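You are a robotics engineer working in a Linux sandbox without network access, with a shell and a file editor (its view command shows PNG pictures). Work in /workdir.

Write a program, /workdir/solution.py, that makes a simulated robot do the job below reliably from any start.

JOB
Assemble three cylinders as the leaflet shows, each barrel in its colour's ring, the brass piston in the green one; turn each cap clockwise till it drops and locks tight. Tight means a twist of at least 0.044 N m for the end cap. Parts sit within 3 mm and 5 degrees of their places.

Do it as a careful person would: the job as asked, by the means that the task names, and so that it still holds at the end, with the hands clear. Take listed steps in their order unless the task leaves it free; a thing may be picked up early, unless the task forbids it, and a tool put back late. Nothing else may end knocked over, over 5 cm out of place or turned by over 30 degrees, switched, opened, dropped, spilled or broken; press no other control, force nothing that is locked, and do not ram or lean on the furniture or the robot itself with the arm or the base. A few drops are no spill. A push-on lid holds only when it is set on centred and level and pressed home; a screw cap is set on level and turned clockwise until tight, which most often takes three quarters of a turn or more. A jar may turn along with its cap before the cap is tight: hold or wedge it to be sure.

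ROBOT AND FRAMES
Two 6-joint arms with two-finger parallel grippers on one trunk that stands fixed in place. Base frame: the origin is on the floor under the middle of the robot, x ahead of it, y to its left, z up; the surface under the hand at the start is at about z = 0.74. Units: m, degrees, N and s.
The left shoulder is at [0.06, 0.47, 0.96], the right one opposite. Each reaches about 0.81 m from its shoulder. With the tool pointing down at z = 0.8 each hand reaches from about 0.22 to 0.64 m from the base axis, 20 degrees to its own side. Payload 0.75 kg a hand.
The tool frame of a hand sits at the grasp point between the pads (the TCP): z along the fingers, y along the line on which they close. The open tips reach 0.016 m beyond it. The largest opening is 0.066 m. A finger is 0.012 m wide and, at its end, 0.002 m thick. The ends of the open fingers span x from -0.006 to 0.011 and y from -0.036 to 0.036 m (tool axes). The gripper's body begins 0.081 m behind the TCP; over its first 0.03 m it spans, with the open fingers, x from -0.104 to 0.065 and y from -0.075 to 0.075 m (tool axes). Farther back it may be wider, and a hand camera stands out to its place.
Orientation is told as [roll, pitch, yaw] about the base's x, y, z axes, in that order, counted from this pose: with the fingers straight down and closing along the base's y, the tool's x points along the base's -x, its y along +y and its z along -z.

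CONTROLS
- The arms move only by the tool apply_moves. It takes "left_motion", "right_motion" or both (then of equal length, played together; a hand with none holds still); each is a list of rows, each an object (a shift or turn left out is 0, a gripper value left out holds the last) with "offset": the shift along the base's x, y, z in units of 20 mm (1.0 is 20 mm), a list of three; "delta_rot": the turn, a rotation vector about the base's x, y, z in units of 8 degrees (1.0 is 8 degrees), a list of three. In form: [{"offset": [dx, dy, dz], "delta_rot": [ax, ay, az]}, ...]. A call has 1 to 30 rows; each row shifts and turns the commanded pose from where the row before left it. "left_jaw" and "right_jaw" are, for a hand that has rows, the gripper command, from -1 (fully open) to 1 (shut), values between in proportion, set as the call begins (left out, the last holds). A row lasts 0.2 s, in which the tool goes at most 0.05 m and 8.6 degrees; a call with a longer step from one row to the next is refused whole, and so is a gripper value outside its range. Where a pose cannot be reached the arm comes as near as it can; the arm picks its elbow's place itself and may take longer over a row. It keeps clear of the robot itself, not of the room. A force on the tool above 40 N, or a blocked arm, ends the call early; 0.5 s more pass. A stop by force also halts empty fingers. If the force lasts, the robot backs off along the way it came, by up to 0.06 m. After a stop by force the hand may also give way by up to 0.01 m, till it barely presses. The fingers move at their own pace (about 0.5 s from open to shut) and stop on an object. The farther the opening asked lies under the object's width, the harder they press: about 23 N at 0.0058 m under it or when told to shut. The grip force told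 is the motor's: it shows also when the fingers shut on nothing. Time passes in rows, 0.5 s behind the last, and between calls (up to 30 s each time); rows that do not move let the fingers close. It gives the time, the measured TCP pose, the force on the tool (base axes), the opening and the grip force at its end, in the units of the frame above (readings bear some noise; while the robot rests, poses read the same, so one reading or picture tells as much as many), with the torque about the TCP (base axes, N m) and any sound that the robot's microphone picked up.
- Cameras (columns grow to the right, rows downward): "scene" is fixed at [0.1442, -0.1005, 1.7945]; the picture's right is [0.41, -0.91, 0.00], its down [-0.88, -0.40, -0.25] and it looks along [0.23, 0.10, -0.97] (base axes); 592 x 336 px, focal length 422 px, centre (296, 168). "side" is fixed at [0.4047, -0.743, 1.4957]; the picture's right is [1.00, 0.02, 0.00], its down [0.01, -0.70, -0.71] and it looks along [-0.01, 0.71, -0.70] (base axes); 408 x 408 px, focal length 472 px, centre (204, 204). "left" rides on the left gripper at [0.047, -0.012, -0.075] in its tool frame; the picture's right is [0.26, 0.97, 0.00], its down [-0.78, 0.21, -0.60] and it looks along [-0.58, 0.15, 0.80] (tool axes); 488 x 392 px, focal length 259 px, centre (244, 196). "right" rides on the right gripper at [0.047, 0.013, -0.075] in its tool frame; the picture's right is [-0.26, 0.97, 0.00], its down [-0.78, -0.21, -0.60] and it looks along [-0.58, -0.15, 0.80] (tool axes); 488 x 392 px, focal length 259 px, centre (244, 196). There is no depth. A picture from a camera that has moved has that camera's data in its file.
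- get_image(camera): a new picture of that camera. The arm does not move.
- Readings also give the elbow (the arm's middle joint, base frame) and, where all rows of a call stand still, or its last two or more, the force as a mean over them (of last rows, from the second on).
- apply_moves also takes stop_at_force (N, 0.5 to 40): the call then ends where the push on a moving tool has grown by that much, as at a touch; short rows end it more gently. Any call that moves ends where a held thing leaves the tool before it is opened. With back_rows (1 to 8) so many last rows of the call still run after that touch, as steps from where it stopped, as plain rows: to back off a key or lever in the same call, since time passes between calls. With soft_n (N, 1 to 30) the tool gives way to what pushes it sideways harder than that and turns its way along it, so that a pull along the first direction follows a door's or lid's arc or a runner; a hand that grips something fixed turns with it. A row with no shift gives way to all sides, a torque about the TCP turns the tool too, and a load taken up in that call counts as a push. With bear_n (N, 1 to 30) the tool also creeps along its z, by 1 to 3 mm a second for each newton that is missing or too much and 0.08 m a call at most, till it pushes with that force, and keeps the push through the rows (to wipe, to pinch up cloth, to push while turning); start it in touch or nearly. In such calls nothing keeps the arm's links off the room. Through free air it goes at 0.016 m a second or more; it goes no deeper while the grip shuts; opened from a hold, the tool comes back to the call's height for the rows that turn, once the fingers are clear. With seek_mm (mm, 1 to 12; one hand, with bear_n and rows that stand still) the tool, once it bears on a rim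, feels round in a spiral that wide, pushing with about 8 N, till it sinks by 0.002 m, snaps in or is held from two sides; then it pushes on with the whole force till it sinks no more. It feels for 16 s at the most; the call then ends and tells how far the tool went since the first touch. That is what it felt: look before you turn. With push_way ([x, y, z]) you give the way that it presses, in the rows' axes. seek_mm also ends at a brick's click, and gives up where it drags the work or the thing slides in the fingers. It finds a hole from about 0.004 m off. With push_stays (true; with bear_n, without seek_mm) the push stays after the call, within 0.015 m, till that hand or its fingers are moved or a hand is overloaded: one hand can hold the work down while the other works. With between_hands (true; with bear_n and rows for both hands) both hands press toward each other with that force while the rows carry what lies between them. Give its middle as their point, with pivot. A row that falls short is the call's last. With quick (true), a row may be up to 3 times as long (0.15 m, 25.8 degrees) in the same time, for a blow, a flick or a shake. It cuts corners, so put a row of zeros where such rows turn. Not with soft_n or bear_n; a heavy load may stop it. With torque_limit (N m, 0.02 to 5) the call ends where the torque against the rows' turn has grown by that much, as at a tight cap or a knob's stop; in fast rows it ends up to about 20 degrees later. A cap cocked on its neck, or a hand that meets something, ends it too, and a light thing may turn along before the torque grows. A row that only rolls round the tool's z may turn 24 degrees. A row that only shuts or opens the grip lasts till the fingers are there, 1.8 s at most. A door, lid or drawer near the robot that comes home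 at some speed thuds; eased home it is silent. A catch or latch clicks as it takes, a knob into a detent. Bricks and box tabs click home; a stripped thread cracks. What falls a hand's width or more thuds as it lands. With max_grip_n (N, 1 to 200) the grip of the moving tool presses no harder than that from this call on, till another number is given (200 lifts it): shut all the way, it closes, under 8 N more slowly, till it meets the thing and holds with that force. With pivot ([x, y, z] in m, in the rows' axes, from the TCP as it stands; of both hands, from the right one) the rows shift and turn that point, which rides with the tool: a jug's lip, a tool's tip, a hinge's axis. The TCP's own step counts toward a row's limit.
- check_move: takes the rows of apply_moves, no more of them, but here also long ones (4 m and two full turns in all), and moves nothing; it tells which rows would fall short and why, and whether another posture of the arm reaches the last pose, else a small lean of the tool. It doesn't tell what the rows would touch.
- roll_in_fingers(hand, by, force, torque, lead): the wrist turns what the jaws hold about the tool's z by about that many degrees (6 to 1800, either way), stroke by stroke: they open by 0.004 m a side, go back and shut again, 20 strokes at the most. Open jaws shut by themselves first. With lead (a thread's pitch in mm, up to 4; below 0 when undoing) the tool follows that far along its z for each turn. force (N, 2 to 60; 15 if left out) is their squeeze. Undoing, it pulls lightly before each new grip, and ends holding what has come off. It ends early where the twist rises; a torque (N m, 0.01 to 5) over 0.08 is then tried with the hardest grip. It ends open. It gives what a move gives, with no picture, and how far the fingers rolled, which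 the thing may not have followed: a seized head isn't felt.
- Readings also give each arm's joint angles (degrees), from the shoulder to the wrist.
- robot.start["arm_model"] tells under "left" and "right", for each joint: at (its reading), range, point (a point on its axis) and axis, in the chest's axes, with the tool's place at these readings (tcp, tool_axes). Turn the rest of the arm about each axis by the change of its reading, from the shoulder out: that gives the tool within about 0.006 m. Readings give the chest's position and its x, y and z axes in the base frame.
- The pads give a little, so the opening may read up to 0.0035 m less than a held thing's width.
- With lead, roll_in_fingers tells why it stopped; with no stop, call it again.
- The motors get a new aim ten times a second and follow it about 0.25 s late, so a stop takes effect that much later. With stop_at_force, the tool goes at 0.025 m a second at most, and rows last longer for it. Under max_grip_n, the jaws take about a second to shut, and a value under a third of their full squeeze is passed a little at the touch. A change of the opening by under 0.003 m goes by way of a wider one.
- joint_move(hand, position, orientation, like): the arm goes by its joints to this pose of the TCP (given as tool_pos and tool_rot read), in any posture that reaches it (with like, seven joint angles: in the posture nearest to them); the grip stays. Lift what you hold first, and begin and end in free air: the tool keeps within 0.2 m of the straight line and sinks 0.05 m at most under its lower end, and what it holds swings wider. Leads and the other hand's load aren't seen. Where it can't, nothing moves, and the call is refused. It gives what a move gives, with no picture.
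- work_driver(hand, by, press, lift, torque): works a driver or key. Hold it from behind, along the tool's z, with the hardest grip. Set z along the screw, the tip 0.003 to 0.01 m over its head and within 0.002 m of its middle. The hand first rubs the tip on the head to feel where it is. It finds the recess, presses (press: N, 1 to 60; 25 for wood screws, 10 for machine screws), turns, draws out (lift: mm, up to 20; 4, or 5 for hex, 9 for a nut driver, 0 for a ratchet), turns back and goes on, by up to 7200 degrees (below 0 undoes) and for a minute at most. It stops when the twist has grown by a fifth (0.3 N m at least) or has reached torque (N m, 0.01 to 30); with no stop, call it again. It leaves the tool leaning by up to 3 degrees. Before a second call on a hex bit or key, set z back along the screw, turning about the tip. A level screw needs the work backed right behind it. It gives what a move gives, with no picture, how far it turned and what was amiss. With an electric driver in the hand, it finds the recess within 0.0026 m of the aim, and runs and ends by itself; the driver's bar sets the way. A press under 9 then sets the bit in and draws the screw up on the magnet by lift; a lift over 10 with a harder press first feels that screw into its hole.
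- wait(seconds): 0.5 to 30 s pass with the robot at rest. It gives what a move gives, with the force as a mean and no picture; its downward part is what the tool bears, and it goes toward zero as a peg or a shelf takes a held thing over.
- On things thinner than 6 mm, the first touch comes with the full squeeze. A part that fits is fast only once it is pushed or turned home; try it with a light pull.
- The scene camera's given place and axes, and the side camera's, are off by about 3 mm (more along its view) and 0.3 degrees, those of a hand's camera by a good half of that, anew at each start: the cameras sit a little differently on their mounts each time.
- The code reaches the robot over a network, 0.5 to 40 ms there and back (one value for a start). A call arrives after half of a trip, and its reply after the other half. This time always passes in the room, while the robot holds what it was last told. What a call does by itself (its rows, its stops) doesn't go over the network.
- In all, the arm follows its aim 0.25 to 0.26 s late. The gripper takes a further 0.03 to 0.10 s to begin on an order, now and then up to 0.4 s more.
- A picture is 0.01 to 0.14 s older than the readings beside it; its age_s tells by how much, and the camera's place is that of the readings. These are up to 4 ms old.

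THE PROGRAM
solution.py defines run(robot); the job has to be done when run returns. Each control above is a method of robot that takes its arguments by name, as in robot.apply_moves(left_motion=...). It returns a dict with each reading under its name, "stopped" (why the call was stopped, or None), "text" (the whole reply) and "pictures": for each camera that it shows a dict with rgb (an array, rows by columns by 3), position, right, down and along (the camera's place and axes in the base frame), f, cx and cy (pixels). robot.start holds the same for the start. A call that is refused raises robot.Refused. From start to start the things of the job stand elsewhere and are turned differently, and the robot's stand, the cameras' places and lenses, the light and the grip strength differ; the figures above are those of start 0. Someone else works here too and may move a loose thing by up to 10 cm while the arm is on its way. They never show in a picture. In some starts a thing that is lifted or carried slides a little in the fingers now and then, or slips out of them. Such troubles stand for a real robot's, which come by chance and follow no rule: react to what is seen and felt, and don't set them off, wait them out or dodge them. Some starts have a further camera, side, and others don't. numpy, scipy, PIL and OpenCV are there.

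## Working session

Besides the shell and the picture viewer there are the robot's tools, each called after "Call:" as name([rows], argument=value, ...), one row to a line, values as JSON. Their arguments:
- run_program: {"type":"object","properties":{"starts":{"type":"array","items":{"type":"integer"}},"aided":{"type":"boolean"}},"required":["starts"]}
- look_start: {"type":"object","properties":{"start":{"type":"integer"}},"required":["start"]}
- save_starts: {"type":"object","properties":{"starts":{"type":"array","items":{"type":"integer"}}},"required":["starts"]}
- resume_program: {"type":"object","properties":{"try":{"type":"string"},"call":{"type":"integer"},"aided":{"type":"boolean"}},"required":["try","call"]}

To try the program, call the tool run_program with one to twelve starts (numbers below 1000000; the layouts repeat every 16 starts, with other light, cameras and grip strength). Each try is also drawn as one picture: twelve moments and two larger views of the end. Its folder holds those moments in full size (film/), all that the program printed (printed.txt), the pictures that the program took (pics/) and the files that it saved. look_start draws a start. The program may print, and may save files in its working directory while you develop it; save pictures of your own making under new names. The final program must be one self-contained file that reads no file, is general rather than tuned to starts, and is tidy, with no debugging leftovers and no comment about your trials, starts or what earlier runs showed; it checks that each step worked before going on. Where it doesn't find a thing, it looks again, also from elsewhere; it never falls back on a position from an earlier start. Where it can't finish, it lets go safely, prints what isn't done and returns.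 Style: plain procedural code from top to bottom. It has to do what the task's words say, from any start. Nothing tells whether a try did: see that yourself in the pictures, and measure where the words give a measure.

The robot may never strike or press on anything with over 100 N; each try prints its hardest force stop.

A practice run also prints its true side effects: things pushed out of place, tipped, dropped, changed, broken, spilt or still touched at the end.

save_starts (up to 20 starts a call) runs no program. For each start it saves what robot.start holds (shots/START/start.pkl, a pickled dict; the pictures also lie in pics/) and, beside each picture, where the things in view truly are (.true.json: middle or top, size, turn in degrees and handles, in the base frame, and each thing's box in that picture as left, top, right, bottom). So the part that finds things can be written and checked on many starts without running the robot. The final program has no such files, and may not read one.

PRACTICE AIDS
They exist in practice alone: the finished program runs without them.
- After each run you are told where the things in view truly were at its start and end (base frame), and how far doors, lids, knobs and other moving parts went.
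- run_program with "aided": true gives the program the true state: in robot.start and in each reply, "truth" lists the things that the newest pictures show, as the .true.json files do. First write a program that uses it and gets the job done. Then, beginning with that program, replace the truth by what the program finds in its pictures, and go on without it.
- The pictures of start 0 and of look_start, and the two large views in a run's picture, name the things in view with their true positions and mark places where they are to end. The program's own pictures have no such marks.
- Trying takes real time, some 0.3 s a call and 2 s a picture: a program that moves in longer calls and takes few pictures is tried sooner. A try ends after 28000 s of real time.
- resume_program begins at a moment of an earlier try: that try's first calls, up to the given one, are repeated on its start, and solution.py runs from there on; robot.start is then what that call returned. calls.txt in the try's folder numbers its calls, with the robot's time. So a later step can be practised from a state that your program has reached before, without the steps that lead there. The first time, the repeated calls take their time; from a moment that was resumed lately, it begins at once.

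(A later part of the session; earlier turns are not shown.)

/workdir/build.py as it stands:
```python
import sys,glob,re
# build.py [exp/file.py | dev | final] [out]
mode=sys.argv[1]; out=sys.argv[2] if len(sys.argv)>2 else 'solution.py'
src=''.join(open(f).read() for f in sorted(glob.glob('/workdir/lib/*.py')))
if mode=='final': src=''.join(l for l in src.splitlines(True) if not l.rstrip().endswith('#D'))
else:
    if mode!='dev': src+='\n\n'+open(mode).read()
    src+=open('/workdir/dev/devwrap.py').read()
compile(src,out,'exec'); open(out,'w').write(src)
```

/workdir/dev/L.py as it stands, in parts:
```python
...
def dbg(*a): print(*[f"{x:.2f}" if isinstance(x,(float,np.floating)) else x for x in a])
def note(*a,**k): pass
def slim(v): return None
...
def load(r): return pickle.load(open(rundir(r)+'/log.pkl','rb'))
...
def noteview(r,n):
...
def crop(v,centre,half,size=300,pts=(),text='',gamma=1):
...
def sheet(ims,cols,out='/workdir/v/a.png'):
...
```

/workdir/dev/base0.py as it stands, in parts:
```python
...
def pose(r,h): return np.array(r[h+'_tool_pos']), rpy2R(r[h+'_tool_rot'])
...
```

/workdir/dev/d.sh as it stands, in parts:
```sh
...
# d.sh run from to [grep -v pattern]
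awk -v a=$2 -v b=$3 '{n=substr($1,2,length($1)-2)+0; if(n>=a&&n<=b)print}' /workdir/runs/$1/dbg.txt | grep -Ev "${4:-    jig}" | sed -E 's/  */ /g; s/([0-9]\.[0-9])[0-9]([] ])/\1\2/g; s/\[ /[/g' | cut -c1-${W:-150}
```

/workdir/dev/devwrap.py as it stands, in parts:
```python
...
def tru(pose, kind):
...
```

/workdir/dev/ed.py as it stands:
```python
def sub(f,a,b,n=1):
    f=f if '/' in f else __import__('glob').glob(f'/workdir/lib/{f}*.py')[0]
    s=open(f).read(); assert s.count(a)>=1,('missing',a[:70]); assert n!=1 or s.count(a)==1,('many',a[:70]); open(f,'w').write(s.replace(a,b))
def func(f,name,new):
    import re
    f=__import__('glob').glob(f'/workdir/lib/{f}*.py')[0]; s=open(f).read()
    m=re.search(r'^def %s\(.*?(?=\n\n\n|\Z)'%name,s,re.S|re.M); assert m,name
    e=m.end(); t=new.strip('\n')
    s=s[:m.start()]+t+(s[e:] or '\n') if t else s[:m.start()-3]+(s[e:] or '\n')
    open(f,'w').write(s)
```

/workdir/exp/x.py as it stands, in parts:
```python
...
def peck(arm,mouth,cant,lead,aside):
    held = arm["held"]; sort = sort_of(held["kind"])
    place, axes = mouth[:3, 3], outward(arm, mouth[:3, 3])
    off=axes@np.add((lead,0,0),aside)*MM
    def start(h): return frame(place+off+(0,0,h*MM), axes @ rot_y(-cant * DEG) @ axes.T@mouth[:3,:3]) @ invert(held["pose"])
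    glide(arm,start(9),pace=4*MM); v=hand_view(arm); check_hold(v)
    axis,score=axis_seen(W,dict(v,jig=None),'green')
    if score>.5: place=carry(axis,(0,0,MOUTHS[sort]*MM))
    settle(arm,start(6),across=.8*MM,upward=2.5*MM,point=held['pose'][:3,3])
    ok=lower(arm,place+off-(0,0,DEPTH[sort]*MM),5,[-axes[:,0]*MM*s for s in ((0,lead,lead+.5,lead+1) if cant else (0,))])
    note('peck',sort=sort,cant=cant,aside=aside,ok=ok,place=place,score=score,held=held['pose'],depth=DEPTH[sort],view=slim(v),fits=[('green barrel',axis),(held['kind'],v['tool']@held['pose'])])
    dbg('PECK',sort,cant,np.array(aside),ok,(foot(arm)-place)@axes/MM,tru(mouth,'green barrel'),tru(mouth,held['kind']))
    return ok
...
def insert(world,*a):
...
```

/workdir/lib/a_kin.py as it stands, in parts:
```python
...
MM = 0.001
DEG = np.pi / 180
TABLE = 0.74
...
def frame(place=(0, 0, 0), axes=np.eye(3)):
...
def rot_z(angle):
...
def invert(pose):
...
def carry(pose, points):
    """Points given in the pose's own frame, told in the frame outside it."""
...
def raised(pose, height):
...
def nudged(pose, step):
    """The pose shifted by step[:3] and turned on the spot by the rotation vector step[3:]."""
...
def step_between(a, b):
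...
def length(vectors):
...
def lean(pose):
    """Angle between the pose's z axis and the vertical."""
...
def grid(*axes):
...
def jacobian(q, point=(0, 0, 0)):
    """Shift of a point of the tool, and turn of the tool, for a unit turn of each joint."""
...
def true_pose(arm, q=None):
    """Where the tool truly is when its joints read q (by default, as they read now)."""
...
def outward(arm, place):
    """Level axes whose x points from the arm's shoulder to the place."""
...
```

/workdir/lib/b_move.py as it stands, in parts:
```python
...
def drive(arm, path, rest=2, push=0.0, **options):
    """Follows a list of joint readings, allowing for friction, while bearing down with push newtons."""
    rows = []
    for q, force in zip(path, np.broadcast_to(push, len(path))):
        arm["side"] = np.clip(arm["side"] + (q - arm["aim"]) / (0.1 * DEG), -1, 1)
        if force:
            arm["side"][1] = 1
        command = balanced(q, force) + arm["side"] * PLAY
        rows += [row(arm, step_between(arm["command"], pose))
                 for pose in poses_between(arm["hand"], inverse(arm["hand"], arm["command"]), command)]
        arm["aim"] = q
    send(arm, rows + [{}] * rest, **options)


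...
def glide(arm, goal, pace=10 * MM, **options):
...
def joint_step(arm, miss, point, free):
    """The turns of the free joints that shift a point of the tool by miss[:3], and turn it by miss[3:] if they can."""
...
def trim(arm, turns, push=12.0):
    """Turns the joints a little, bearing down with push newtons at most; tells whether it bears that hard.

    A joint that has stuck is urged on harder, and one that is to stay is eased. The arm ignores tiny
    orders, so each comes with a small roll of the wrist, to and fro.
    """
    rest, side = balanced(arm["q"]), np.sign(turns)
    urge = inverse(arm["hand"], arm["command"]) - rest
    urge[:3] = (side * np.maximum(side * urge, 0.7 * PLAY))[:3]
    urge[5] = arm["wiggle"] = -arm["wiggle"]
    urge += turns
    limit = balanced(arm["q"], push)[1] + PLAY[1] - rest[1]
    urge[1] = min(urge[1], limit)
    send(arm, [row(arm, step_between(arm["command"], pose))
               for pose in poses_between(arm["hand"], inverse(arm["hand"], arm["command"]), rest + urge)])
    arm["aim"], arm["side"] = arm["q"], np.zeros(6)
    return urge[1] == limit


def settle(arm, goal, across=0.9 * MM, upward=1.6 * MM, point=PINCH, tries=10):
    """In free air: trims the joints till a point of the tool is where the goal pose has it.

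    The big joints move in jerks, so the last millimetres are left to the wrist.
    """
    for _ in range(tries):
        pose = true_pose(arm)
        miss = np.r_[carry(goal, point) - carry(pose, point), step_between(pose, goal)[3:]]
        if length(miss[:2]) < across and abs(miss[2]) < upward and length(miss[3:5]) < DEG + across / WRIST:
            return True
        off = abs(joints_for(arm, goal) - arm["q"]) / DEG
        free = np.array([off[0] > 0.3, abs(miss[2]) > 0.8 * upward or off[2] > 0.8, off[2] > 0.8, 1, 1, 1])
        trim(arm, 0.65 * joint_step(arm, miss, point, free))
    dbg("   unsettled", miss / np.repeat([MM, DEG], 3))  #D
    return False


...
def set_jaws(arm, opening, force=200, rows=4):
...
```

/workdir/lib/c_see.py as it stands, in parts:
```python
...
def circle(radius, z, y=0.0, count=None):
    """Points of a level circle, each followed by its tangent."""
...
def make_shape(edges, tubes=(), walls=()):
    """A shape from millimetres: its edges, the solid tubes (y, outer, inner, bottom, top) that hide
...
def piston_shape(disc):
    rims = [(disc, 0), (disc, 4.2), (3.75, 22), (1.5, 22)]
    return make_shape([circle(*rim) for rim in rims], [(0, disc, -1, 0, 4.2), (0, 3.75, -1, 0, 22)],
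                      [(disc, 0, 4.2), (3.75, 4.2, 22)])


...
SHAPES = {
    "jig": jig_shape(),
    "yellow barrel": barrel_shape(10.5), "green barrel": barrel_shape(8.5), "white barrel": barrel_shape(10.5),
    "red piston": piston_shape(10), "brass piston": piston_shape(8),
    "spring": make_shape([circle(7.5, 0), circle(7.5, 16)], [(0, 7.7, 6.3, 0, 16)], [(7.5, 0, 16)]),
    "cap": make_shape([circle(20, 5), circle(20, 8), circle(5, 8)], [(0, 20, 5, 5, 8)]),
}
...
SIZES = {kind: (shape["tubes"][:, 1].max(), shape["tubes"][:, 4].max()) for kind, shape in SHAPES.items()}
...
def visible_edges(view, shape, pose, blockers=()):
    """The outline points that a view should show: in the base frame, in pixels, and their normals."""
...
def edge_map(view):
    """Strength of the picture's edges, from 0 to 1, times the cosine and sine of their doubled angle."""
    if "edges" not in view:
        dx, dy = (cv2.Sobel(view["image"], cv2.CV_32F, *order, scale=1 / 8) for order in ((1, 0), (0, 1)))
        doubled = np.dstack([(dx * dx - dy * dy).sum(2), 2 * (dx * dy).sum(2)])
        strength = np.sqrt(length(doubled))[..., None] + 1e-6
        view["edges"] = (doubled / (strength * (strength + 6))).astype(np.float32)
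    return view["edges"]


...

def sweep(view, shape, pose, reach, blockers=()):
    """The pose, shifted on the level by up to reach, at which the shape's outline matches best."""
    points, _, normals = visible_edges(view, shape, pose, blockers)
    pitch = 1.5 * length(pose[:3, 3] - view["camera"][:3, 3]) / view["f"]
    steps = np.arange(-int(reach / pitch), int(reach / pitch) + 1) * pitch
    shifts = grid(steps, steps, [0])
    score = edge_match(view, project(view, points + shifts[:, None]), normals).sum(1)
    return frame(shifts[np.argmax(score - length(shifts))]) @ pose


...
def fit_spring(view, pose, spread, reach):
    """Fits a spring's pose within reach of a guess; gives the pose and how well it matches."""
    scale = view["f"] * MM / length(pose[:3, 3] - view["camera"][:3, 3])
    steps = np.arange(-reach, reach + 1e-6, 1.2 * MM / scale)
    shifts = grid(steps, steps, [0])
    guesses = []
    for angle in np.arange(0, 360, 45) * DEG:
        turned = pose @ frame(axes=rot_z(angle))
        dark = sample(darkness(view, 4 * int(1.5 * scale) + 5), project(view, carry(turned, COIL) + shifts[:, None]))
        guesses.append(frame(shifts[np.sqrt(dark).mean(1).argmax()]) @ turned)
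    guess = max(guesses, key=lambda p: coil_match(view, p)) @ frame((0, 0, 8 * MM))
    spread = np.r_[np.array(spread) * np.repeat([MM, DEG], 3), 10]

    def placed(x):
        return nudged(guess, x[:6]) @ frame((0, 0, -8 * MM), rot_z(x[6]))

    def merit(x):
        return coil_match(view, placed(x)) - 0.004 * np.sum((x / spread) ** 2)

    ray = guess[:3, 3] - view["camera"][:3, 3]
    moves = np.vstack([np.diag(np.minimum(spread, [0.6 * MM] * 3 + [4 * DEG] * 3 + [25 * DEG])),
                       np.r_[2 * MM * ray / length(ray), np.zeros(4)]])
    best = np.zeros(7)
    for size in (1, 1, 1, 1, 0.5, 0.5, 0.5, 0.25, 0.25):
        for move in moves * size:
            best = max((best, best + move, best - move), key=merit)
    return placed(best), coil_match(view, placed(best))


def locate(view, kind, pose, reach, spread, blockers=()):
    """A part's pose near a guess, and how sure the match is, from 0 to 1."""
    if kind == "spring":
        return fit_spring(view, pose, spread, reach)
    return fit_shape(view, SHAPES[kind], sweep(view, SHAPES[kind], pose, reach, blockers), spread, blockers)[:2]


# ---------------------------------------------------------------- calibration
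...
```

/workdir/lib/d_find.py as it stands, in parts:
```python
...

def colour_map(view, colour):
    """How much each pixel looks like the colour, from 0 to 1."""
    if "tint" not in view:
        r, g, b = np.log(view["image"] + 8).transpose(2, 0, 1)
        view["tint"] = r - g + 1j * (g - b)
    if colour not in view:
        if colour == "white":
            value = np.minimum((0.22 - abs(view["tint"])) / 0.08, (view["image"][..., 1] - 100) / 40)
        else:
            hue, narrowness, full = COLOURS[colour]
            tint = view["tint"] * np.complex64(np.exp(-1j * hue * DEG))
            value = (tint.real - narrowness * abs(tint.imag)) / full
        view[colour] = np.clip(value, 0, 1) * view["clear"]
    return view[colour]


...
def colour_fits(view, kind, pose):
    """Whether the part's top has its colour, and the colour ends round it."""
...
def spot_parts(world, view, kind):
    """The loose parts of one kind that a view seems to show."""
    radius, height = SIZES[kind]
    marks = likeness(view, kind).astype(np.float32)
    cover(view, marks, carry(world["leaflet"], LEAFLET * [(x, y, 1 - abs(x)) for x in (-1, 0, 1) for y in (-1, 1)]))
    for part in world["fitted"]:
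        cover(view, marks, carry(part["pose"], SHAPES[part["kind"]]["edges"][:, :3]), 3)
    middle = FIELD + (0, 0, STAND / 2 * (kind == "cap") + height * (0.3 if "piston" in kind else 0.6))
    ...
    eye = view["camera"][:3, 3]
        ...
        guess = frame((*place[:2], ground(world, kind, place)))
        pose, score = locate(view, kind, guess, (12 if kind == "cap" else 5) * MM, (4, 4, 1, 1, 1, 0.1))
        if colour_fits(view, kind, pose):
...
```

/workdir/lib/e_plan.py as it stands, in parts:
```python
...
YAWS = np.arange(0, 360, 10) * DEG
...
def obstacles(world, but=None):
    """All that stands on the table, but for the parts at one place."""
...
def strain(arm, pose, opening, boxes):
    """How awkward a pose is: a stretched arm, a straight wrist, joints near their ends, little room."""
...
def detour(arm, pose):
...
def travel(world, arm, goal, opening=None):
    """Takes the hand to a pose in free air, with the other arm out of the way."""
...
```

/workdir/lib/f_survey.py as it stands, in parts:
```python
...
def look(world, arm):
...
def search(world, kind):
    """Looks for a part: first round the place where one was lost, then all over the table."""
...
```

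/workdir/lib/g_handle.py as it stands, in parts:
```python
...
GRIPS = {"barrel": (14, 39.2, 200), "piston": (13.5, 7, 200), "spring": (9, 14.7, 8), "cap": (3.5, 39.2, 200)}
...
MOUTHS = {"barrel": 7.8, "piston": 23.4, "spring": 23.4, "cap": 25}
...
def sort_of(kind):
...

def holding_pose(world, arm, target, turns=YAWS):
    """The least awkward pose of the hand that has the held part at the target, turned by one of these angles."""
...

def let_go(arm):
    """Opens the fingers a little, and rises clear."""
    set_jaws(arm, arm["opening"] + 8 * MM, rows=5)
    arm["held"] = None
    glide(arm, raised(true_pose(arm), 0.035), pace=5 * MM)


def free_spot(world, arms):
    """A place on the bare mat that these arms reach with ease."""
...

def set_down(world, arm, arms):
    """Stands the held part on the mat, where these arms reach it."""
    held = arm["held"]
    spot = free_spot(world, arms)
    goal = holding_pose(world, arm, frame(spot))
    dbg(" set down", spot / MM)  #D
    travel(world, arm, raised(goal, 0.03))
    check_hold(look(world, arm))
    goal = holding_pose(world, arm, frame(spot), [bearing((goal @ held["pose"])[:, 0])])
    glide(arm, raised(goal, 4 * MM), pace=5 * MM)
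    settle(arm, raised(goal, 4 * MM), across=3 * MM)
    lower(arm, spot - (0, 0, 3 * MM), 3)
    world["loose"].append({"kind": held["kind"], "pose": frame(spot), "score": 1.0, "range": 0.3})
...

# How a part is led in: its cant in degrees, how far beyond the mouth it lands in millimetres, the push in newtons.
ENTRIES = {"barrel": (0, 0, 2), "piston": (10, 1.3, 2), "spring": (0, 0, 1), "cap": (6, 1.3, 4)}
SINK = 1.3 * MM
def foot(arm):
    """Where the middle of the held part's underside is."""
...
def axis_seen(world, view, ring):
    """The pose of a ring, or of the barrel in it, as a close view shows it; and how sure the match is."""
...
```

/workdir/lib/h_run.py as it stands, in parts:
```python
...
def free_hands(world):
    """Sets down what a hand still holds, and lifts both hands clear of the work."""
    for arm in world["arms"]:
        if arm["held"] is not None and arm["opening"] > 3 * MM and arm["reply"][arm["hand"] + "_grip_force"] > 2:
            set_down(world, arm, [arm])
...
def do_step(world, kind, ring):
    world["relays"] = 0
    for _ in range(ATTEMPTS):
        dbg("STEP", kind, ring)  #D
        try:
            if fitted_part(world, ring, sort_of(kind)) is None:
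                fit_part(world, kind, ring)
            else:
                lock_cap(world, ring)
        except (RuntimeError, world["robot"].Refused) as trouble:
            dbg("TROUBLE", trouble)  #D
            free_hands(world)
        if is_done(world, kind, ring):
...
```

View /workdir/v/a.png

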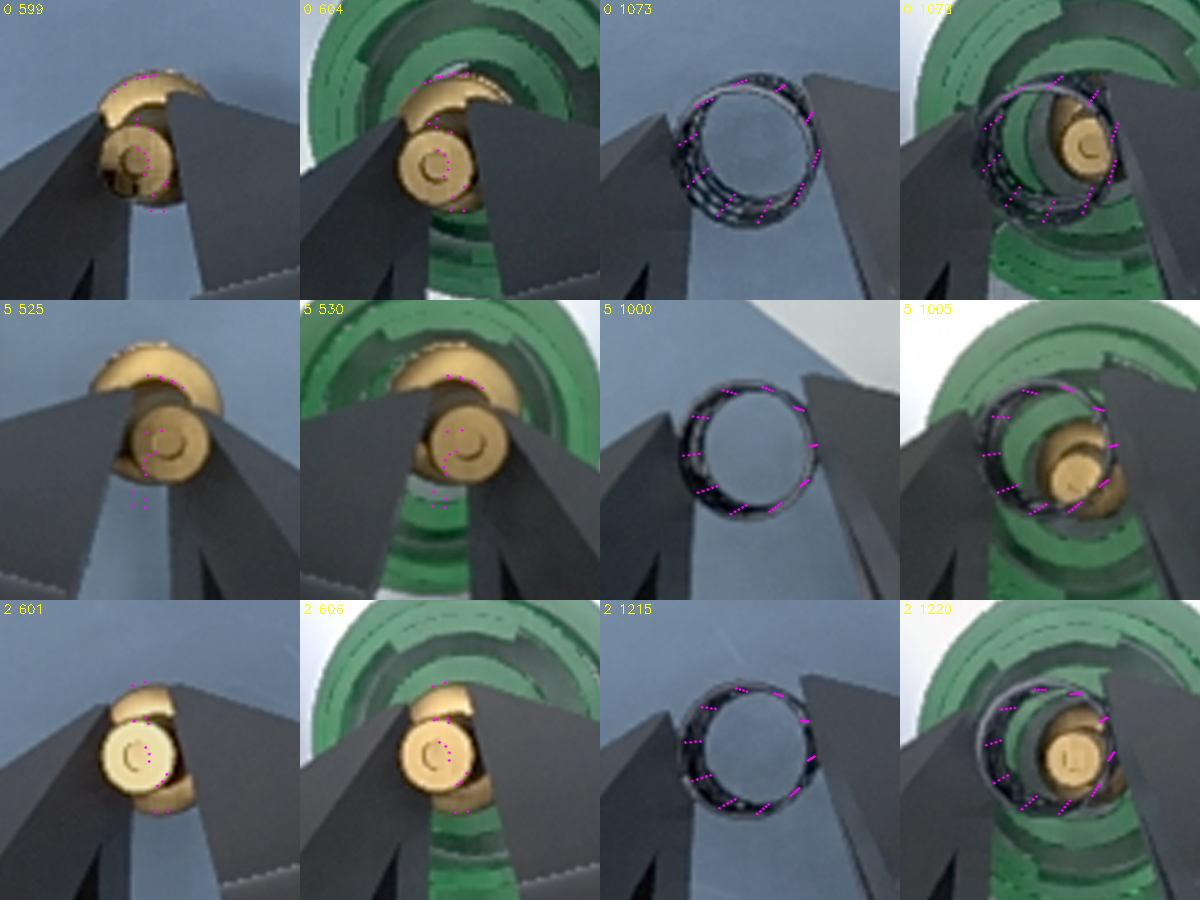

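```bash
cd /workdir && cat > /tmp/p.py <<'E'
import sys; sys.path.insert(0,'/workdir/dev')
from ed import *
sub('c','''    return make_shape([circle(*rim) for rim in rims], [(0, disc, -1, 0, 4.2), (0, 3.75, -1, 0, 22)],
                      [(disc, 0, 4.2), (3.75, 4.2, 22)])''','''    return make_shape([circle(radius, z, count=int(8 * radius)) for radius, z in rims],
                      [(0, disc, -1, 0, 4.2), (0, 3.75, -1, 0, 22)], [(disc, 0, 4.2), (3.75, 4.2, 22)])''')
sub('c','[circle(20, 5), circle(20, 8), circle(5, 8)], [(0, 20, 5, 5, 8)]','[circle(20.27, 5), circle(20.27, 8), circle(5, 8)], [(0, 20.27, 5, 5, 8)]')
sub('c','''def sweep(''','''def level_shifts(reach, pitch):
    """A grid of level shifts; the reach is one number, or one for x and one for y."""
    counts = (np.broadcast_to(reach, 2) / pitch).astype(int)
    return grid(*[np.arange(-count, count + 1) * pitch for count in counts], [0])


def sweep(''')
sub('c','''    pitch = 1.5 * length(pose[:3, 3] - view["camera"][:3, 3]) / view["f"]
    steps = np.arange(-int(reach / pitch), int(reach / pitch) + 1) * pitch
    shifts = grid(steps, steps, [0])
''','''    shifts = level_shifts(reach, 1.5 * length(pose[:3, 3] - view["camera"][:3, 3]) / view["f"])
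''')
sub('c','''    steps = np.arange(-reach, reach + 1e-6, 1.2 * MM / scale)
    shifts = grid(steps, steps, [0])
''','''    shifts = level_shifts(reach, 1.2 * MM / scale)
''')
sub('d','''def colour_map(view, colour):
    """How much each pixel looks like the colour, from 0 to 1."""
    if "tint" not in view:
        r, g, b = np.log(view["image"] + 8).transpose(2, 0, 1)
        view["tint"] = r - g + 1j * (g - b)
''','''def tint(view):
    """Each pixel's colour regardless of its brightness, as a complex number."""
    if "tint" not in view:
        r, g, b = np.log(view["image"] + 8).transpose(2, 0, 1)
        view["tint"] = r - g + 1j * (g - b)
    return view["tint"]


def colour_map(view, colour):
    """How much each pixel looks like the colour, from 0 to 1."""
''')
sub('d','abs(view["tint"])','abs(tint(view))')
sub('d','''            tint = view["tint"] * np.complex64(np.exp(-1j * hue * DEG))
            value = (tint.real - narrowness * abs(tint.imag)) / full''','''            turned = tint(view) * np.complex64(np.exp(-1j * hue * DEG))
            value = (turned.real - narrowness * abs(turned.imag)) / full''')
E
python3 /tmp/p.py; cd dev; cat > t25.py <<'E'
from L import *
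ims=[]
for r,dz in (('028_start0',1.4),('028_start5',7),('028_start2',2)):
    N=[n for n in load(r)['notes'] if n['tag']=='held' and n['fits'][0][0]=='brass piston']; k='brass piston'
    g=invert(N[0]['view']['tool'])@raised(N[0]['fits'][0][1],dz*MM); g[1,3]=0
    for mode in ('rgb','tint','col'):
        R=[]
        for n in N:
            v=noteview(r,n); v['camera']=invert(v['tool'])@v['camera']
            if mode=='tint': v['image']=100*np.dstack([tint(v).real,tint(v).imag])
            if mode=='col': v['image']=100*np.dstack([colour_map(v,'brass')]*2)
            p,s=locate(v,k,g,(6*MM,0),(1.5,.1,.05,.1,1,.01)); R.append(np.r_[(step_between(g,p)/U)[[0,1,2,4]],s])
            if n is N[3]: ims.append(crop(v,carry(p,(0,0,.01)),36,230,[visible_edges(v,SHAPES[k],p)[1]],mode,.7))
        print(r,mode,np.median(R,0),np.std(R,0),np.min(R,0)[-1])
sheet(ims,6)
E
python3 t25.py
```

```text
028_start0 rgb [ 0.33 -0.02 -0.    0.12  0.64] [0.24 0.01 0.   0.19 0.11] 0.5
028_start0 tint [ 0.23 -0.01 -0.   -0.15  0.73] [0.24 0.01 0.   0.38 0.09] 0.5517241379310345
028_start0 col [ 0.14 -0.    0.   -0.2   0.57] [0.22 0.01 0.   0.15 0.08] 0.41935483870967744
028_start5 rgb [ 4.3  -0.01  0.   -0.32  0.6 ] [1.75 0.02 0.   0.54 0.12] 0.4423076923076923
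028_start5 tint [ 4.68 -0.02  0.   -0.38  0.66] [0.24 0.02 0.   0.32 0.08] 0.5454545454545454
028_start5 col [ 4.47  0.01 -0.    0.07  0.66] [0.28 0.01 0.   0.24 0.08] 0.49056603773584906
028_start2 rgb [-0.04 -0.01 -0.    0.    0.53] [0.45 0.01 0.   0.49 0.11] 0.3181818181818182
028_start2 tint [-0.37 -0.    0.   -0.28  0.67] [0.15 0.01 0.   0.18 0.09] 0.47619047619047616
028_start2 col [-0.48  0.01  0.    0.09  0.41] [0.07 0.   0.   0.12 0.04] 0.3333333333333333
```

View /workdir/v/a.png

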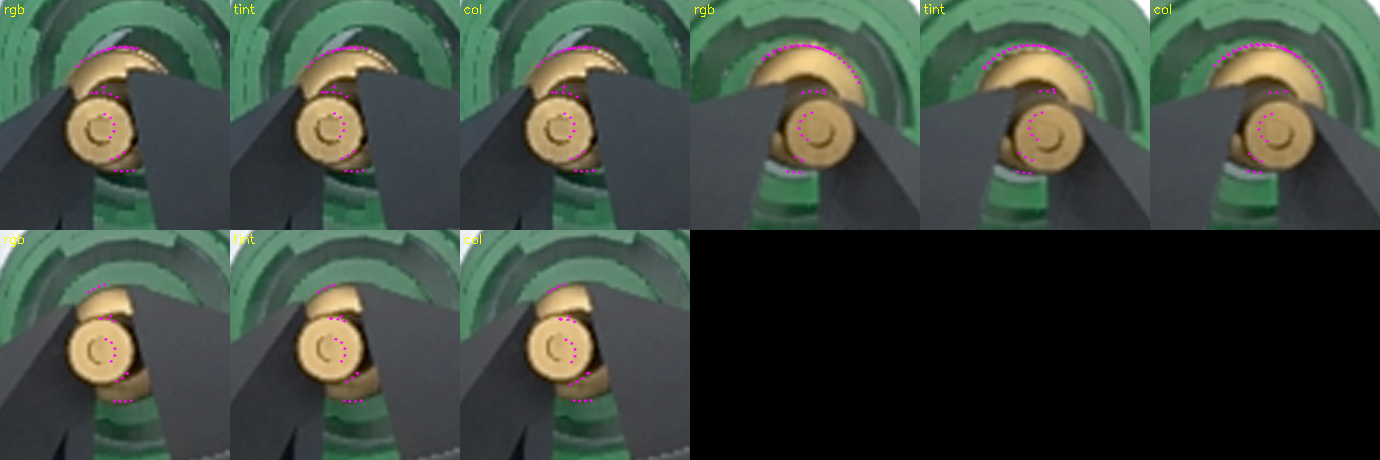

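```bash
cd /workdir && cat > /tmp/p.py <<'E'
import sys; sys.path.insert(0,'/workdir/dev')
from ed import *
sub('c','''        return fit_spring(view, pose, spread, reach)
''','''        return fit_spring(view, pose, spread, reach)
    if "piston" in kind:
        view = dict(view, image=100 * np.dstack([tint(view).real, tint(view).imag]), edges=None)
''')
sub('c','if "edges" not in view:','if view.get("edges") is None:')
sub('b','''    rows = []
    for q, force''','''    if abs(np.diff([arm["aim"], *path], axis=0)).max() > 90 * DEG:
        raise RuntimeError("the way leads past the end of a joint")
    rows = []
    for q, force''')
sub('b','    urge += turns\n','    urge = np.clip(urge + turns, -3 * DEG, 3 * DEG)\n')
sub('b','trim(arm, 0.65 * joint_step(arm, miss, point, free))','trim(arm, 0.6 * joint_step(arm, miss, point, free))')
func('f','examine','''
def depth_spread(kind):
    """How far a fit may move a part along the line of sight; the distance of a small part hardly shows."""
    return 1.0 if SIZES[kind][0] > 15 * MM else 0.05


def examine(view, part, reach):
    """Refits a loose part's pose to a close view; tells whether it is there."""
    kind = part["kind"]
    pose, score = locate(view, kind, part["pose"], reach, (5, 5, depth_spread(kind), 0.5, 0.5, 0.01))
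    leaning, better = locate(view, kind, pose, 2 * MM, (5, 5, depth_spread(kind), 12, 12, 0.01))
    if better > score + 0.1:
        pose, score = leaning, better
    dbg("  examine", kind, score, step_between(part["pose"], pose)[:3] / MM, "lean", lean(pose) / DEG, tru(pose, kind))  #D
    note("examine", view=slim(view), fits=[(kind, pose)])  #D
    part.update(pose=pose, score=score, range=0.0)
    return score > 0.5 and colour_fits(view, kind, pose)
''')
sub('d','(4, 4, 1, 1, 1, 0.1))','(4, 4, depth_spread(kind), 0.5, 0.5, 0.1))')
func('g','check_hold','''
def is_holding(arm):
    return arm["held"] is not None and abs(arm["opening"] / MM - GRIPS[sort_of(arm["held"]["kind"])][1]) < 3


def check_hold(view):
    """Refits the pose of the part in the fingers, but for its spin."""
    arm, kind, gripped = view["arm"], view["held"]["kind"], view["held"]["gripped"]
    if not is_holding(arm):
        raise RuntimeError(f"the {kind} has slipped")
    spread = (1.5, 0.1 + depth_spread(kind) / 2, depth_spread(kind), depth_spread(kind), 4, depth_spread(kind))
    pose, score = locate(dict(view, camera=arm["mount"]), kind, gripped, (5 * MM, 0), spread)
    if score > 0.35:
        view["held"]["pose"] = nudged(gripped, np.r_[(pose - gripped)[:3, 3], np.cross(gripped[:3, 2], pose[:3, 2])])
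    dbg("  held", score, step_between(gripped, view["held"]["pose"]) / np.repeat([MM, DEG], 3), "lean", lean(view["tool"] @ pose) / DEG, tru(view["tool"] @ pose, kind))  #D
    note("held", view=slim(view), fits=[(kind, view["tool"] @ pose)])  #D
''')
func('g','holding_pose','''
def holding_pose(arm, target, height=0.0):
    """The pose of the hand that has the held part at this height over the target."""
    return raised(target @ invert(arm["held"]["pose"]), height)


def easiest(world, arm, targets, turns=YAWS):
    """Of these poses for the held part, each spun by any of the turns, the least awkward one."""
    boxes = obstacles(world, but=targets[0][:3, 3])
    return min((target @ frame(axes=rot_z(turn)) for target in targets for turn in turns), key=lambda target: (
        strain(arm, holding_pose(arm, target), arm["opening"], boxes) + detour(arm, holding_pose(arm, target))))
''')
func('g','let_go','''
def let_go(arm):
    """Stops bearing down, opens the fingers a little, and rises clear."""
    drive(arm, [arm["q"]], rest=0)
    set_jaws(arm, arm["opening"] + 8 * MM, rows=5)
    arm["held"] = None
    glide(arm, raised(true_pose(arm), 0.035), pace=5 * MM)
''')
func('g','set_down','''
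def set_down(world, arm, arms):
    """Stands the held part on the mat, where these arms reach it."""
    target = easiest(world, arm, [frame(free_spot(world, arms))])
    dbg(" set down", target[:3, 3] / MM)  #D
    travel(world, arm, holding_pose(arm, target, 0.02))
    check_hold(look(world, arm))
    glide(arm, holding_pose(arm, target, 8 * MM), pace=4 * MM)
    lower(arm, np.r_[foot(arm)[:2], TABLE - 6 * MM], 3.5, patience=1)
    world["loose"].append({"kind": arm["held"]["kind"], "pose": target, "score": 1.0, "range": 0.3})
    let_go(arm)
''')
sub('g','''# How a part is led in: its cant in degrees, how far beyond the mouth it lands in millimetres, the push in newtons.
ENTRIES = {"barrel": (0, 0, 2), "piston": (10, 1.3, 2), "spring": (0, 0, 1), "cap": (6, 1.3, 4)}''',
'''# How a part is led in: its cant in degrees, how deep it must go in millimetres, and the push in newtons.
ENTRIES = {"barrel": (0, 4.5, 5), "piston": (12, 7, 5), "spring": (7, 5, 4), "cap": (0, 2.4, 6)}''')
func('g','lower','''
def lower(arm, place, push, sway=np.zeros(3), patience=5):
    """Lowers the held part's foot to a place, bearing down with push newtons at most; tells whether it got there.

    While the part stands on something, it is urged aside by sway at each step, for as many steps as patience allows.
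    """
    first, sunk = true_pose(arm), 0.5 * MM
    trail = []  #D
    for _ in range(40):
        start = foot(arm)
        if start[2] <= place[2] or patience < 0 or length((place - start)[:2]) > 6 * MM:
            break
        miss = np.r_[0.35 * (place - start)[:2], -np.clip(sunk, 0, SINK), 0, 0, step_between(true_pose(arm), first)[5]]
        turns = joint_step(arm, miss, arm["held"]["pose"][:3, 3], np.array([0, 1, 0, 1, 1, 1]))
        turns[1] = -SINK / jacobian(arm["q"])[2, 1]
        bearing_down = trim(arm, turns, push)
        sunk = start[2] - foot(arm)[2]
        trail.append(np.r_[(foot(arm) - place) @ outward(arm, place) / MM, bearing_down])  #D
        if bearing_down and sunk < 0.25 * MM:
            place, patience = place + sway, patience - 1
    note("lower", trail=np.array(trail), kind=arm["held"]["kind"])  #D
    dbg("  lower", len(trail), (foot(arm) - place) / MM, tru(frame(foot(arm)), arm["held"]["kind"]))  #D
    return foot(arm)[2] <= place[2]
''')
func('g','lead_in','')
func('g','insert','''
def sight_mouth(world, arm, ring, mouth, height):
    """Holds the part over the mouth and looks at both; gives the mouth's pose as it is seen."""
    glide(arm, holding_pose(arm, mouth, height), pace=4 * MM)
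    view = look(world, arm)
    check_hold(view)
    axis, score = axis_seen(world, view, ring)
    place = carry(axis, (0, 0, MOUTHS[sort_of(arm["held"]["kind"])] * MM))
    dbg("  axis", score, (place - mouth[:3, 3]) / MM)  #D
    note("axis", view=slim(view), fits=[(ring + " barrel", axis)])  #D
    return frame(place, mouth[:3, :3]) if score > 0.5 else mouth


def insert(world, arm, ring, seat):
    """Brings the held part into its ring or barrel, and lets it go there.

    A canted part lands with its low edge inside the mouth, and that edge leads it in.
    """
    sort = sort_of(arm["held"]["kind"])
    cant, depth, push = ENTRIES[sort]
    turn = np.r_[0, 0, 0, cant * DEG * outward(arm, seat[:3, 3])[:, 1]]
    mouth = easiest(world, arm, [nudged(seat, turn), nudged(seat, -turn)], YAWS[::12 if sort == "cap" else 1])
    travel(world, arm, holding_pose(arm, mouth, 0.022))
    mouth = sight_mouth(world, arm, ring, mouth, 0.02)
    for attempt in range(8):
        mouth = sight_mouth(world, arm, ring, mouth, 6 * MM)
        sway = 2.5 * MM * mouth[:3, 2] * (1, 1, 0)
        target = frame(0.2 * MM * attempt * rot_z(2.4 * attempt)[:, 0] - 2 * sway) @ mouth
        settle(arm, holding_pose(arm, target, 5 * MM), upward=2.5 * MM, point=arm["held"]["pose"][:3, 3])
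        if lower(arm, target[:3, 3] - (0, 0, depth * MM), push + 0.4 * attempt, sway):
            return let_go(arm)
    glide(arm, holding_pose(arm, mouth, 0.02), pace=4 * MM)
    raise RuntimeError(f"the {sort} does not go in")
''')
sub('h','''if arm["held"] is not None and arm["opening"] > 3 * MM and arm["reply"][arm["hand"] + "_grip_force"] > 2:''','if is_holding(arm):')
sub('h','''        try:
            if fitted_part''','''        try:
            if trouble:
                free_hands(world)
            trouble = None
            if fitted_part''')
sub('h','''    world["relays"] = 0
''','''    world["relays"], trouble = 0, None
''')
sub('h','''Refused) as trouble:
            dbg("TROUBLE", trouble)  #D
            free_hands(world)''','''Refused) as error:
            dbg("TROUBLE", error)  #D
            trouble = error''')
sub('g','''            let_go(arm)
''','',0) if False else None
E
python3 /tmp/p.py && python3 build.py dev && cat > dev/sm.py <<'E'
from L import *
import re
# compact summary of runs: sm.py 029
for d in sorted(glob.glob('/workdir/runs/%s*'%sys.argv[1]),key=lambda d:int(d.split('start')[1])):
    out=[]
    for l in open(d+'/dbg.txt'):
        c=l.split(']')[0][1:]; w=l.split()
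        if ' STEP ' in l: out.append('| %s %s%s'%(c,w[-2][0].upper(),w[-1][0]))
        elif ' plan ' in l: out.append(re.search('left|right',l).group()[0])
        elif 'set down' in l: out.append('relay')
        elif '  lower' in l: z=float(re.findall(r'\[([^\]]*)\]',l)[1].split()[2]); out.append('+' if z<=0 else '-%.0f'%z)
        elif 'TROUBLE' in l: out.append('!!%s{%s}'%(c,re.sub(r'stopped in row \d+ ','',l.split('TROUBLE ')[1].strip())[:48]))
        elif 'LOCKED' in l:
            m=re.findall(r',(\d+) y(-?\d+) t(\d+)',l); out.append('L(%s,%d)'%(m[0][0],(int(m[0][1])-int(m[1][1]))%120) if len(m)==2 else 'L')
        elif 'Traceback' in l: out.append('CRASH')
        elif 'unsettled' in l: out.append('u')
        elif 'NOTE' in l: out.append('<%s>'%l.split('NOTE ')[1].strip())
    print(d.split('/')[-1],' '.join(out))
E
```

```text
(no output)
```

Call:
run_program(starts=[0,2,5,7], aided=true)

```text
start 0: the program ran to its end; ended at 932 s after 843 calls; force stops 0; side effects: none; picture: runs/029_start0/film.png
truly, at the start (base frame, m): wide-bore barrel middle [0.414, 0.263, 0.752], turned 66.0 degrees; large piston middle [0.331, -0.089, 0.751], turned -131.0 degrees; coil spring middle [0.522, -0.215, 0.748], turned 28.0 degrees; narrow-bore barrel middle [0.373, 0.155, 0.752], turned 6.0 degrees; small piston middle [0.389, -0.115, 0.751], turned -68.0 degrees; coil spring middle [0.65, -0.359, 0.748], turned 99.0 degrees; wide-bore barrel middle [0.388, 0.06, 0.752], turned 67.0 degrees; large piston middle [0.544, -0.128, 0.751], turned 85.0 degrees; coil spring middle [0.563, -0.186, 0.748], turned -47.0 degrees; end cap middle [0.398, -0.223, 0.764], turned -102.0 degrees; end cap middle [0.386, -0.28, 0.764], turned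 -67.0 degrees; end cap middle [0.374, -0.337, 0.764], turned -32.0 degrees; red tape gun middle [0.459, 0.419, 0.769], turned 10.0 degrees; cap stand middle [0.386, -0.28, 0.752], turned -102.0 degrees
truly, at the end (base frame, m): wide-bore barrel middle [0.47, -0.001, 0.766], turned -102.0 degrees; large piston middle [0.469, -0.001, 0.767], turned -24.0 degrees; coil spring middle [0.469, -0.082, 0.781], turned -176.0 degrees; narrow-bore barrel middle [0.47, -0.08, 0.766], turned 165.0 degrees; small piston middle [0.47, -0.079, 0.767], turned -49.0 degrees; coil spring middle [0.65, -0.359, 0.748], turned 99.0 degrees; wide-bore barrel middle [0.469, -0.16, 0.766], turned 47.0 degrees; large piston middle [0.469, -0.16, 0.767], turned 84.0 degrees; coil spring middle [0.469, -0.001, 0.769], turned -30.0 degrees; end cap middle [0.398, -0.223, 0.764], turned -102.0 degrees; end cap middle [0.386, -0.28, 0.764], turned -67.0 degrees; end cap middle [0.374, -0.337, 0.764], turned -32.0 degrees; red tape gun middle [0.459, 0.419, 0.769], turned 10.0 degrees; black lead middle [0.378, -0.575, 0.743]; cap stand middle [0.386, -0.28, 0.752], turned -102.0 degrees; black plug middle [0.505, -0.551, 0.746], turned -90.0 degrees
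truly, parts that move: brown carton right wall turns from 90 (shut) to 0 (open) degrees: 2 at the start, 2 to 2 on the way, 2 at the end; brown carton back bottom flap turns from 90 (shut) to 0 (open) degrees: 0 at the start, 0 to 0 on the way, 0 at the end; brown carton back wall turns from 90 (shut) to 0 (open) degrees: 178 at the start, 178 to 178 on the way, 178 at the end; brown carton right bottom flap turns from 90 (shut) to 0 (open) degrees: -0 at the start, -0 to -0 on the way, -0 at the end
Stopped: the spring for the white ring could not be fitted
Not done: the spring for the white ring
Not done: the cap for the yellow ring
Not done: the cap for the green ring
Not done: the cap for the white ring
calls 843 real 519 cpu 61

start 2: the program ran to its end; ended at 613 s after 418 calls; force stops 0; side effects: none; picture: runs/029_start2/film.png
truly, at the start (base frame, m): wide-bore barrel middle [0.375, 0.156, 0.752], turned 2.0 degrees; large piston middle [0.595, -0.12, 0.751], turned -62.0 degrees; narrow-bore barrel middle [0.383, -0.021, 0.752], turned 120.0 degrees; small piston middle [0.563, -0.043, 0.751], turned 163.0 degrees; coil spring middle [0.645, -0.236, 0.748], turned 140.0 degrees; wide-bore barrel middle [0.536, 0.131, 0.752], turned 111.0 degrees; large piston middle [0.591, 0.092, 0.751], turned -151.0 degrees; coil spring middle [0.325, -0.093, 0.748], turned 35.0 degrees; end cap middle [0.43, -0.177, 0.764], turned -96.0 degrees; end cap middle [0.424, -0.235, 0.764], turned -61.0 degrees; end cap middle [0.419, -0.293, 0.764], turned -26.0 degrees; cap stand middle [0.424, -0.235, 0.752], turned -96.0 degrees; small parts tray middle [0.52, -0.225, 0.744], turned -90.0 degrees
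truly, at the end (base frame, m): wide-bore barrel middle [0.47, 0.1, 0.766], turned 90.0 degrees; large piston middle [0.471, -0.059, 0.767], turned -41.0 degrees; coil spring middle [0.626, -0.006, 0.748], turned 98.0 degrees; narrow-bore barrel middle [0.47, 0.019, 0.766], turned 72.0 degrees; small piston middle [0.469, 0.019, 0.767], turned -162.0 degrees; coil spring middle [0.47, 0.019, 0.769], turned 165.0 degrees; wide-bore barrel middle [0.47, -0.06, 0.766], turned 51.0 degrees; large piston middle [0.471, 0.1, 0.767], turned -173.0 degrees; coil spring middle [0.471, 0.1, 0.769], turned 47.0 degrees; end cap middle [0.43, -0.177, 0.764], turned -96.0 degrees; end cap middle [0.424, -0.235, 0.764], turned -61.0 degrees; end cap middle [0.419, -0.293, 0.764], turned -26.0 degrees; leaflet middle [0.766, 0.086, 0.873], turned -82.0 degrees; small parts tray middle [0.52, -0.225, 0.744], turned -90.0 degrees; cap stand middle [0.424, -0.235, 0.752], turned -96.0 degrees; red tape gun middle [0.459, 0.519, 0.769], turned 10.0 degrees
truly, parts that move: brown carton right wall turns from 90 (shut) to 0 (open) degrees: 2 at the start, 2 to 2 on the way, 2 at the end
Stopped: the spring for the white ring could not be fitted
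Not done: the spring for the white ring
Not done: the cap for the yellow ring
Not done: the cap for the green ring
Not done: the cap for the white ring
calls 418 real 323 cpu 63

start 5: the program ran to its end; ended at 2533 s after 2650 calls; force stops 0; side effects: none; picture: runs/029_start5/film.png
truly, at the start (base frame, m): wide-bore barrel middle [0.343, 0.224, 0.752], turned -179.0 degrees; large piston middle [0.312, 0.042, 0.751], turned -76.0 degrees; coil spring middle [0.258, 0.035, 0.748], turned -170.0 degrees; narrow-bore barrel middle [0.268, -0.063, 0.752], turned 143.0 degrees; small piston middle [0.349, -0.025, 0.751], turned 125.0 degrees; coil spring middle [0.247, -0.256, 0.748], turned 125.0 degrees; wide-bore barrel middle [0.288, 0.156, 0.752], turned 125.0 degrees; large piston middle [0.467, 0.199, 0.751], turned -134.0 degrees; coil spring middle [0.296, -0.28, 0.748], turned -106.0 degrees; end cap middle [0.377, -0.173, 0.764], turned -101.0 degrees; end cap middle [0.366, -0.23, 0.764], turned -66.0 degrees; end cap middle [0.355, -0.287, 0.764], turned -31.0 degrees; cap stand middle [0.366, -0.23, 0.752], turned -101.0 degrees; small parts tray middle [0.47, -0.225, 0.744], turned -90.0 degrees
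truly, at the end (base frame, m): wide-bore barrel middle [0.42, 0.1, 0.766], turned -23.0 degrees; large piston middle [0.419, -0.06, 0.767], turned -80.0 degrees; coil spring middle [0.422, 0.101, 0.769], turned 100.0 degrees; narrow-bore barrel middle [0.322, -0.093, 0.752], turned -65.0 degrees; small piston middle [0.321, -0.093, 0.753], turned 179.0 degrees; coil spring middle [0.322, -0.094, 0.755], turned 64.0 degrees; wide-bore barrel middle [0.42, -0.06, 0.766], turned -86.0 degrees; large piston middle [0.42, 0.101, 0.767], turned 81.0 degrees; coil spring middle [0.418, -0.062, 0.769], turned -33.0 degrees; end cap middle [0.42, 0.1, 0.779], turned -38.0 degrees; end cap middle [0.322, -0.093, 0.765], turned -134.0 degrees; end cap middle [0.415, 0.021, 0.761], turned 51.0 degrees; red tape gun middle [0.409, 0.519, 0.769], turned 10.0 degrees; black lead middle [0.328, -0.475, 0.743]; black plug middle [0.455, -0.451, 0.746], turned -90.0 degrees; black plug middle [0.455, -0.499, 0.746], turned -90.0 degrees
truly, parts that move: brown carton right wall turns from 90 (shut) to 0 (open) degrees: 2 at the start, 2 to 2 on the way, 2 at the end
Stopped: the cap for the white ring could not be fitted
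Not done: the cap for the white ring
calls 2650 real 1597 cpu 73

start 7: the program ran to its end; ended at 726 s after 582 calls; force stops 0; side effects: none; picture: runs/029_start7/film.png
truly, at the start (base frame, m): wide-bore barrel middle [0.445, 0.066, 0.752], turned 87.0 degrees; large piston middle [0.193, -0.32, 0.751], turned -65.0 degrees; narrow-bore barrel middle [0.305, -0.033, 0.752], turned 53.0 degrees; small piston middle [0.42, -0.236, 0.751], turned 70.0 degrees; coil spring middle [0.473, -0.068, 0.748], turned -165.0 degrees; wide-bore barrel middle [0.306, 0.093, 0.752], turned 38.0 degrees; large piston middle [0.26, -0.227, 0.751], turned -28.0 degrees; coil spring middle [0.558, -0.381, 0.748], turned 85.0 degrees; end cap middle [0.271, -0.33, 0.764], turned -93.0 degrees; end cap middle [0.268, -0.388, 0.764], turned -58.0 degrees; end cap middle [0.265, -0.446, 0.764], turned -23.0 degrees; small parts tray middle [0.42, -0.375, 0.744], turned -90.0 degrees; cap stand middle [0.268, -0.388, 0.752], turned -93.0 degrees; leaflet middle [0.649, -0.101, 0.873], turned -107.0 degrees; red tape gun middle [0.359, 0.369, 0.769], turned 10.0 degrees
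truly, at the end (base frame, m): wide-bore barrel middle [0.37, -0.05, 0.766], turned 89.0 degrees; large piston middle [0.193, -0.32, 0.751], turned -65.0 degrees; narrow-bore barrel middle [0.37, -0.13, 0.766], turned 53.0 degrees; small piston middle [0.37, -0.13, 0.767], turned 86.0 degrees; wide-bore barrel middle [0.37, -0.21, 0.766], turned 101.0 degrees; large piston middle [0.369, -0.05, 0.767], turned 32.0 degrees; coil spring middle [0.558, -0.381, 0.748], turned 85.0 degrees; end cap middle [0.271, -0.33, 0.764], turned -93.0 degrees; end cap middle [0.268, -0.388, 0.764], turned -58.0 degrees; end cap middle [0.265, -0.446, 0.764], turned -23.0 degrees; red tape gun middle [0.359, 0.369, 0.769], turned 10.0 degrees; small parts tray middle [0.42, -0.375, 0.744], turned -90.0 degrees; cap stand middle [0.268, -0.388, 0.752], turned -93.0 degrees; brown carton right wall middle [0.345, 0.6, 0.744], turned to 2.0 degrees (shut 90.0, open 0.0); black plug middle [0.405, -0.601, 0.746], turned -90.0 degrees; brown carton back wall middle [0.345, 0.635, 0.751], turned to 178.0 degrees (shut 90.0, open 0.0)
truly, parts that move: brown carton back wall turns from 90 (shut) to 0 (open) degrees: 178 at the start, 178 to 178 on the way, 178 at the end; brown carton back top flap turns from 90 (shut) to 0 (open) degrees: 0 at the start, 0 to 0 on the way, 0 at the end; brown carton right wall turns from 90 (shut) to 0 (open) degrees: 2 at the start, 2 to 2 on the way, 2 at the end; brown carton right top flap turns from 90 (shut) to 0 (open) degrees: -0 at the start, -0 to -0 on the way, -0 at the end; brown carton right bottom flap turns from 90 (shut) to 0 (open) degrees: -0 at the start, -0 to -0 on the way, -0 at the end; brown carton back bottom flap turns from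 90 (shut) to 0 (open) degrees: 0 at the start, 0 to 0 on the way, 0 at the end
Stopped: the red piston for the white ring could not be fitted
Not done: the red piston for the white ring
Not done: the spring for the yellow ring
Not done: the spring for the green ring
Not done: the spring for the white ring
Not done: the cap for the yellow ring
Not done: the cap for the green ring
Not done: the cap for the white ring
calls 582 real 354 cpu 34
```

```bash
cd /workdir/dev && python3 sm.py 029
```

```text
029_start0 | 40 By l + | 72 Bg l + | 111 Bw r + | 149 Py r + | 189 Pg r + | 220 Pw r + | 252 Sy r + | 288 Sg r -2 u -2 u -1 -1 -1 -1 -2 u -2 !!572{the spring does not go in} | 572 Sg relay -0 r -0 -1 -1 -0 -1 -3 u + | 802 Sw r !!804{the spring is not where it was} | 804 Sw r !!809{the spring is not where it was} | 809 Sw r !!814{the spring is not where it was} | 814 Sw r !!819{the spring is not where it was} | 819 Sw r !!824{the spring is not where it was} | 824 Sw l !!830{the spring is not where it was} | 830 Sw l !!835{the spring is not where it was} | 835 Sw r !!841{the spring is not where it was}
029_start2 | 40 By l + | 75 Bg l r + | 113 Bw l + | 150 Py l + | 189 Pg r + | 230 Pw r + | 262 Sy l + | 300 Sg r u + | 342 Sw r !!344{the spring is not where it was} | 344 Sw r u u !!375{the fingers have missed the spring} | 375 Sw r u u !!405{the fingers have missed the spring} | 405 Sw l !!411{the spring is not where it was} | 411 Sw r !!417{the spring is not where it was} | 417 Sw !!417{the way leads past the end of a joint} | 417 Sw !!417{the way leads past the end of a joint} | 417 Sw !!417{the way leads past the end of a joint}
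029_start5 | 40 By l + | 75 Bg r + | 109 Bw l + | 145 Py l + | 179 Pg l + | 213 Pw r + | 245 Sy l + | 291 Sg r + | 326 Sw r + | 362 Cy r u -1 -1 -0 -1 -0 -0 -1 -1 !!736{the cap does not go in} | 736 Cy relay -6 l -1 -1 -2 -1 -1 -1 -2 -1 !!979{the cap does not go in} | 979 Cy relay -6 l -2 -1 -2 -2 -2 -1 -1 -1 !!1211{the cap does not go in} | 1211 Cy relay -4 l -1 -1 -3 -4 -2 -2 -2 -2 !!1467{the cap does not go in} | 1467 Cy relay -5 l -2 -2 -2 -1 -2 -2 -1 -2 !!1717{the cap does not go in} | 1717 Cy relay -5 l -1 -1 -0 -1 -1 -1 -1 -1 !!1962{the cap does not go in} | 1962 Cy relay -6 l -1 -1 -1 -1 -1 -1 -1 + | 2182 Cy L(779,105) | 2231 Cg r -1 -2 -2 -1 -2 -1 -2 -0 !!2502{the cap does not go in} | 2502 Cg relay -30 !!2512{the cap is not where it was} | 2512 Cg r + | 2543 Cg L(761,116) | 2596 Cw !!2600{the cap is not where it was} | 2600 Cw !!2607{the cap is not where it was} | 2607 Cw !!2614{the cap is not where it was} | 2614 Cw !!2621{the cap is not where it was} | 2621 Cw !!2628{the cap is not where it was} | 2628 Cw !!2635{the cap is not where it was} | 2635 Cw !!2642{the cap is not where it was} | 2642 Cw !!2649{the cap is not where it was}
029_start7 | 40 By l + | 73 Bg r + | 120 Bw r -4 -4 u -3 -4 -3 u -3 -3 -2 !!322{the barrel does not go in} | 322 Bw relay -8 r + | 368 Py r + | 403 Pg r + | 435 Pw r u u !!465{the fingers have missed the red piston} | 465 Pw r !!470{(right hand): the arm was blocked (arm near the } | 470 Pw r u u !!502{the fingers have missed the red piston} | 502 Pw r !!507{(right hand): the arm was blocked (arm near the } | 507 Pw r u u !!539{the fingers have missed the red piston} | 539 Pw r !!544{(right hand): the arm was blocked (arm near the } | 544 Pw r u u !!576{the fingers have missed the red piston} | 576 Pw r !!581{(right hand): the arm was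 blocked (arm near the }
```

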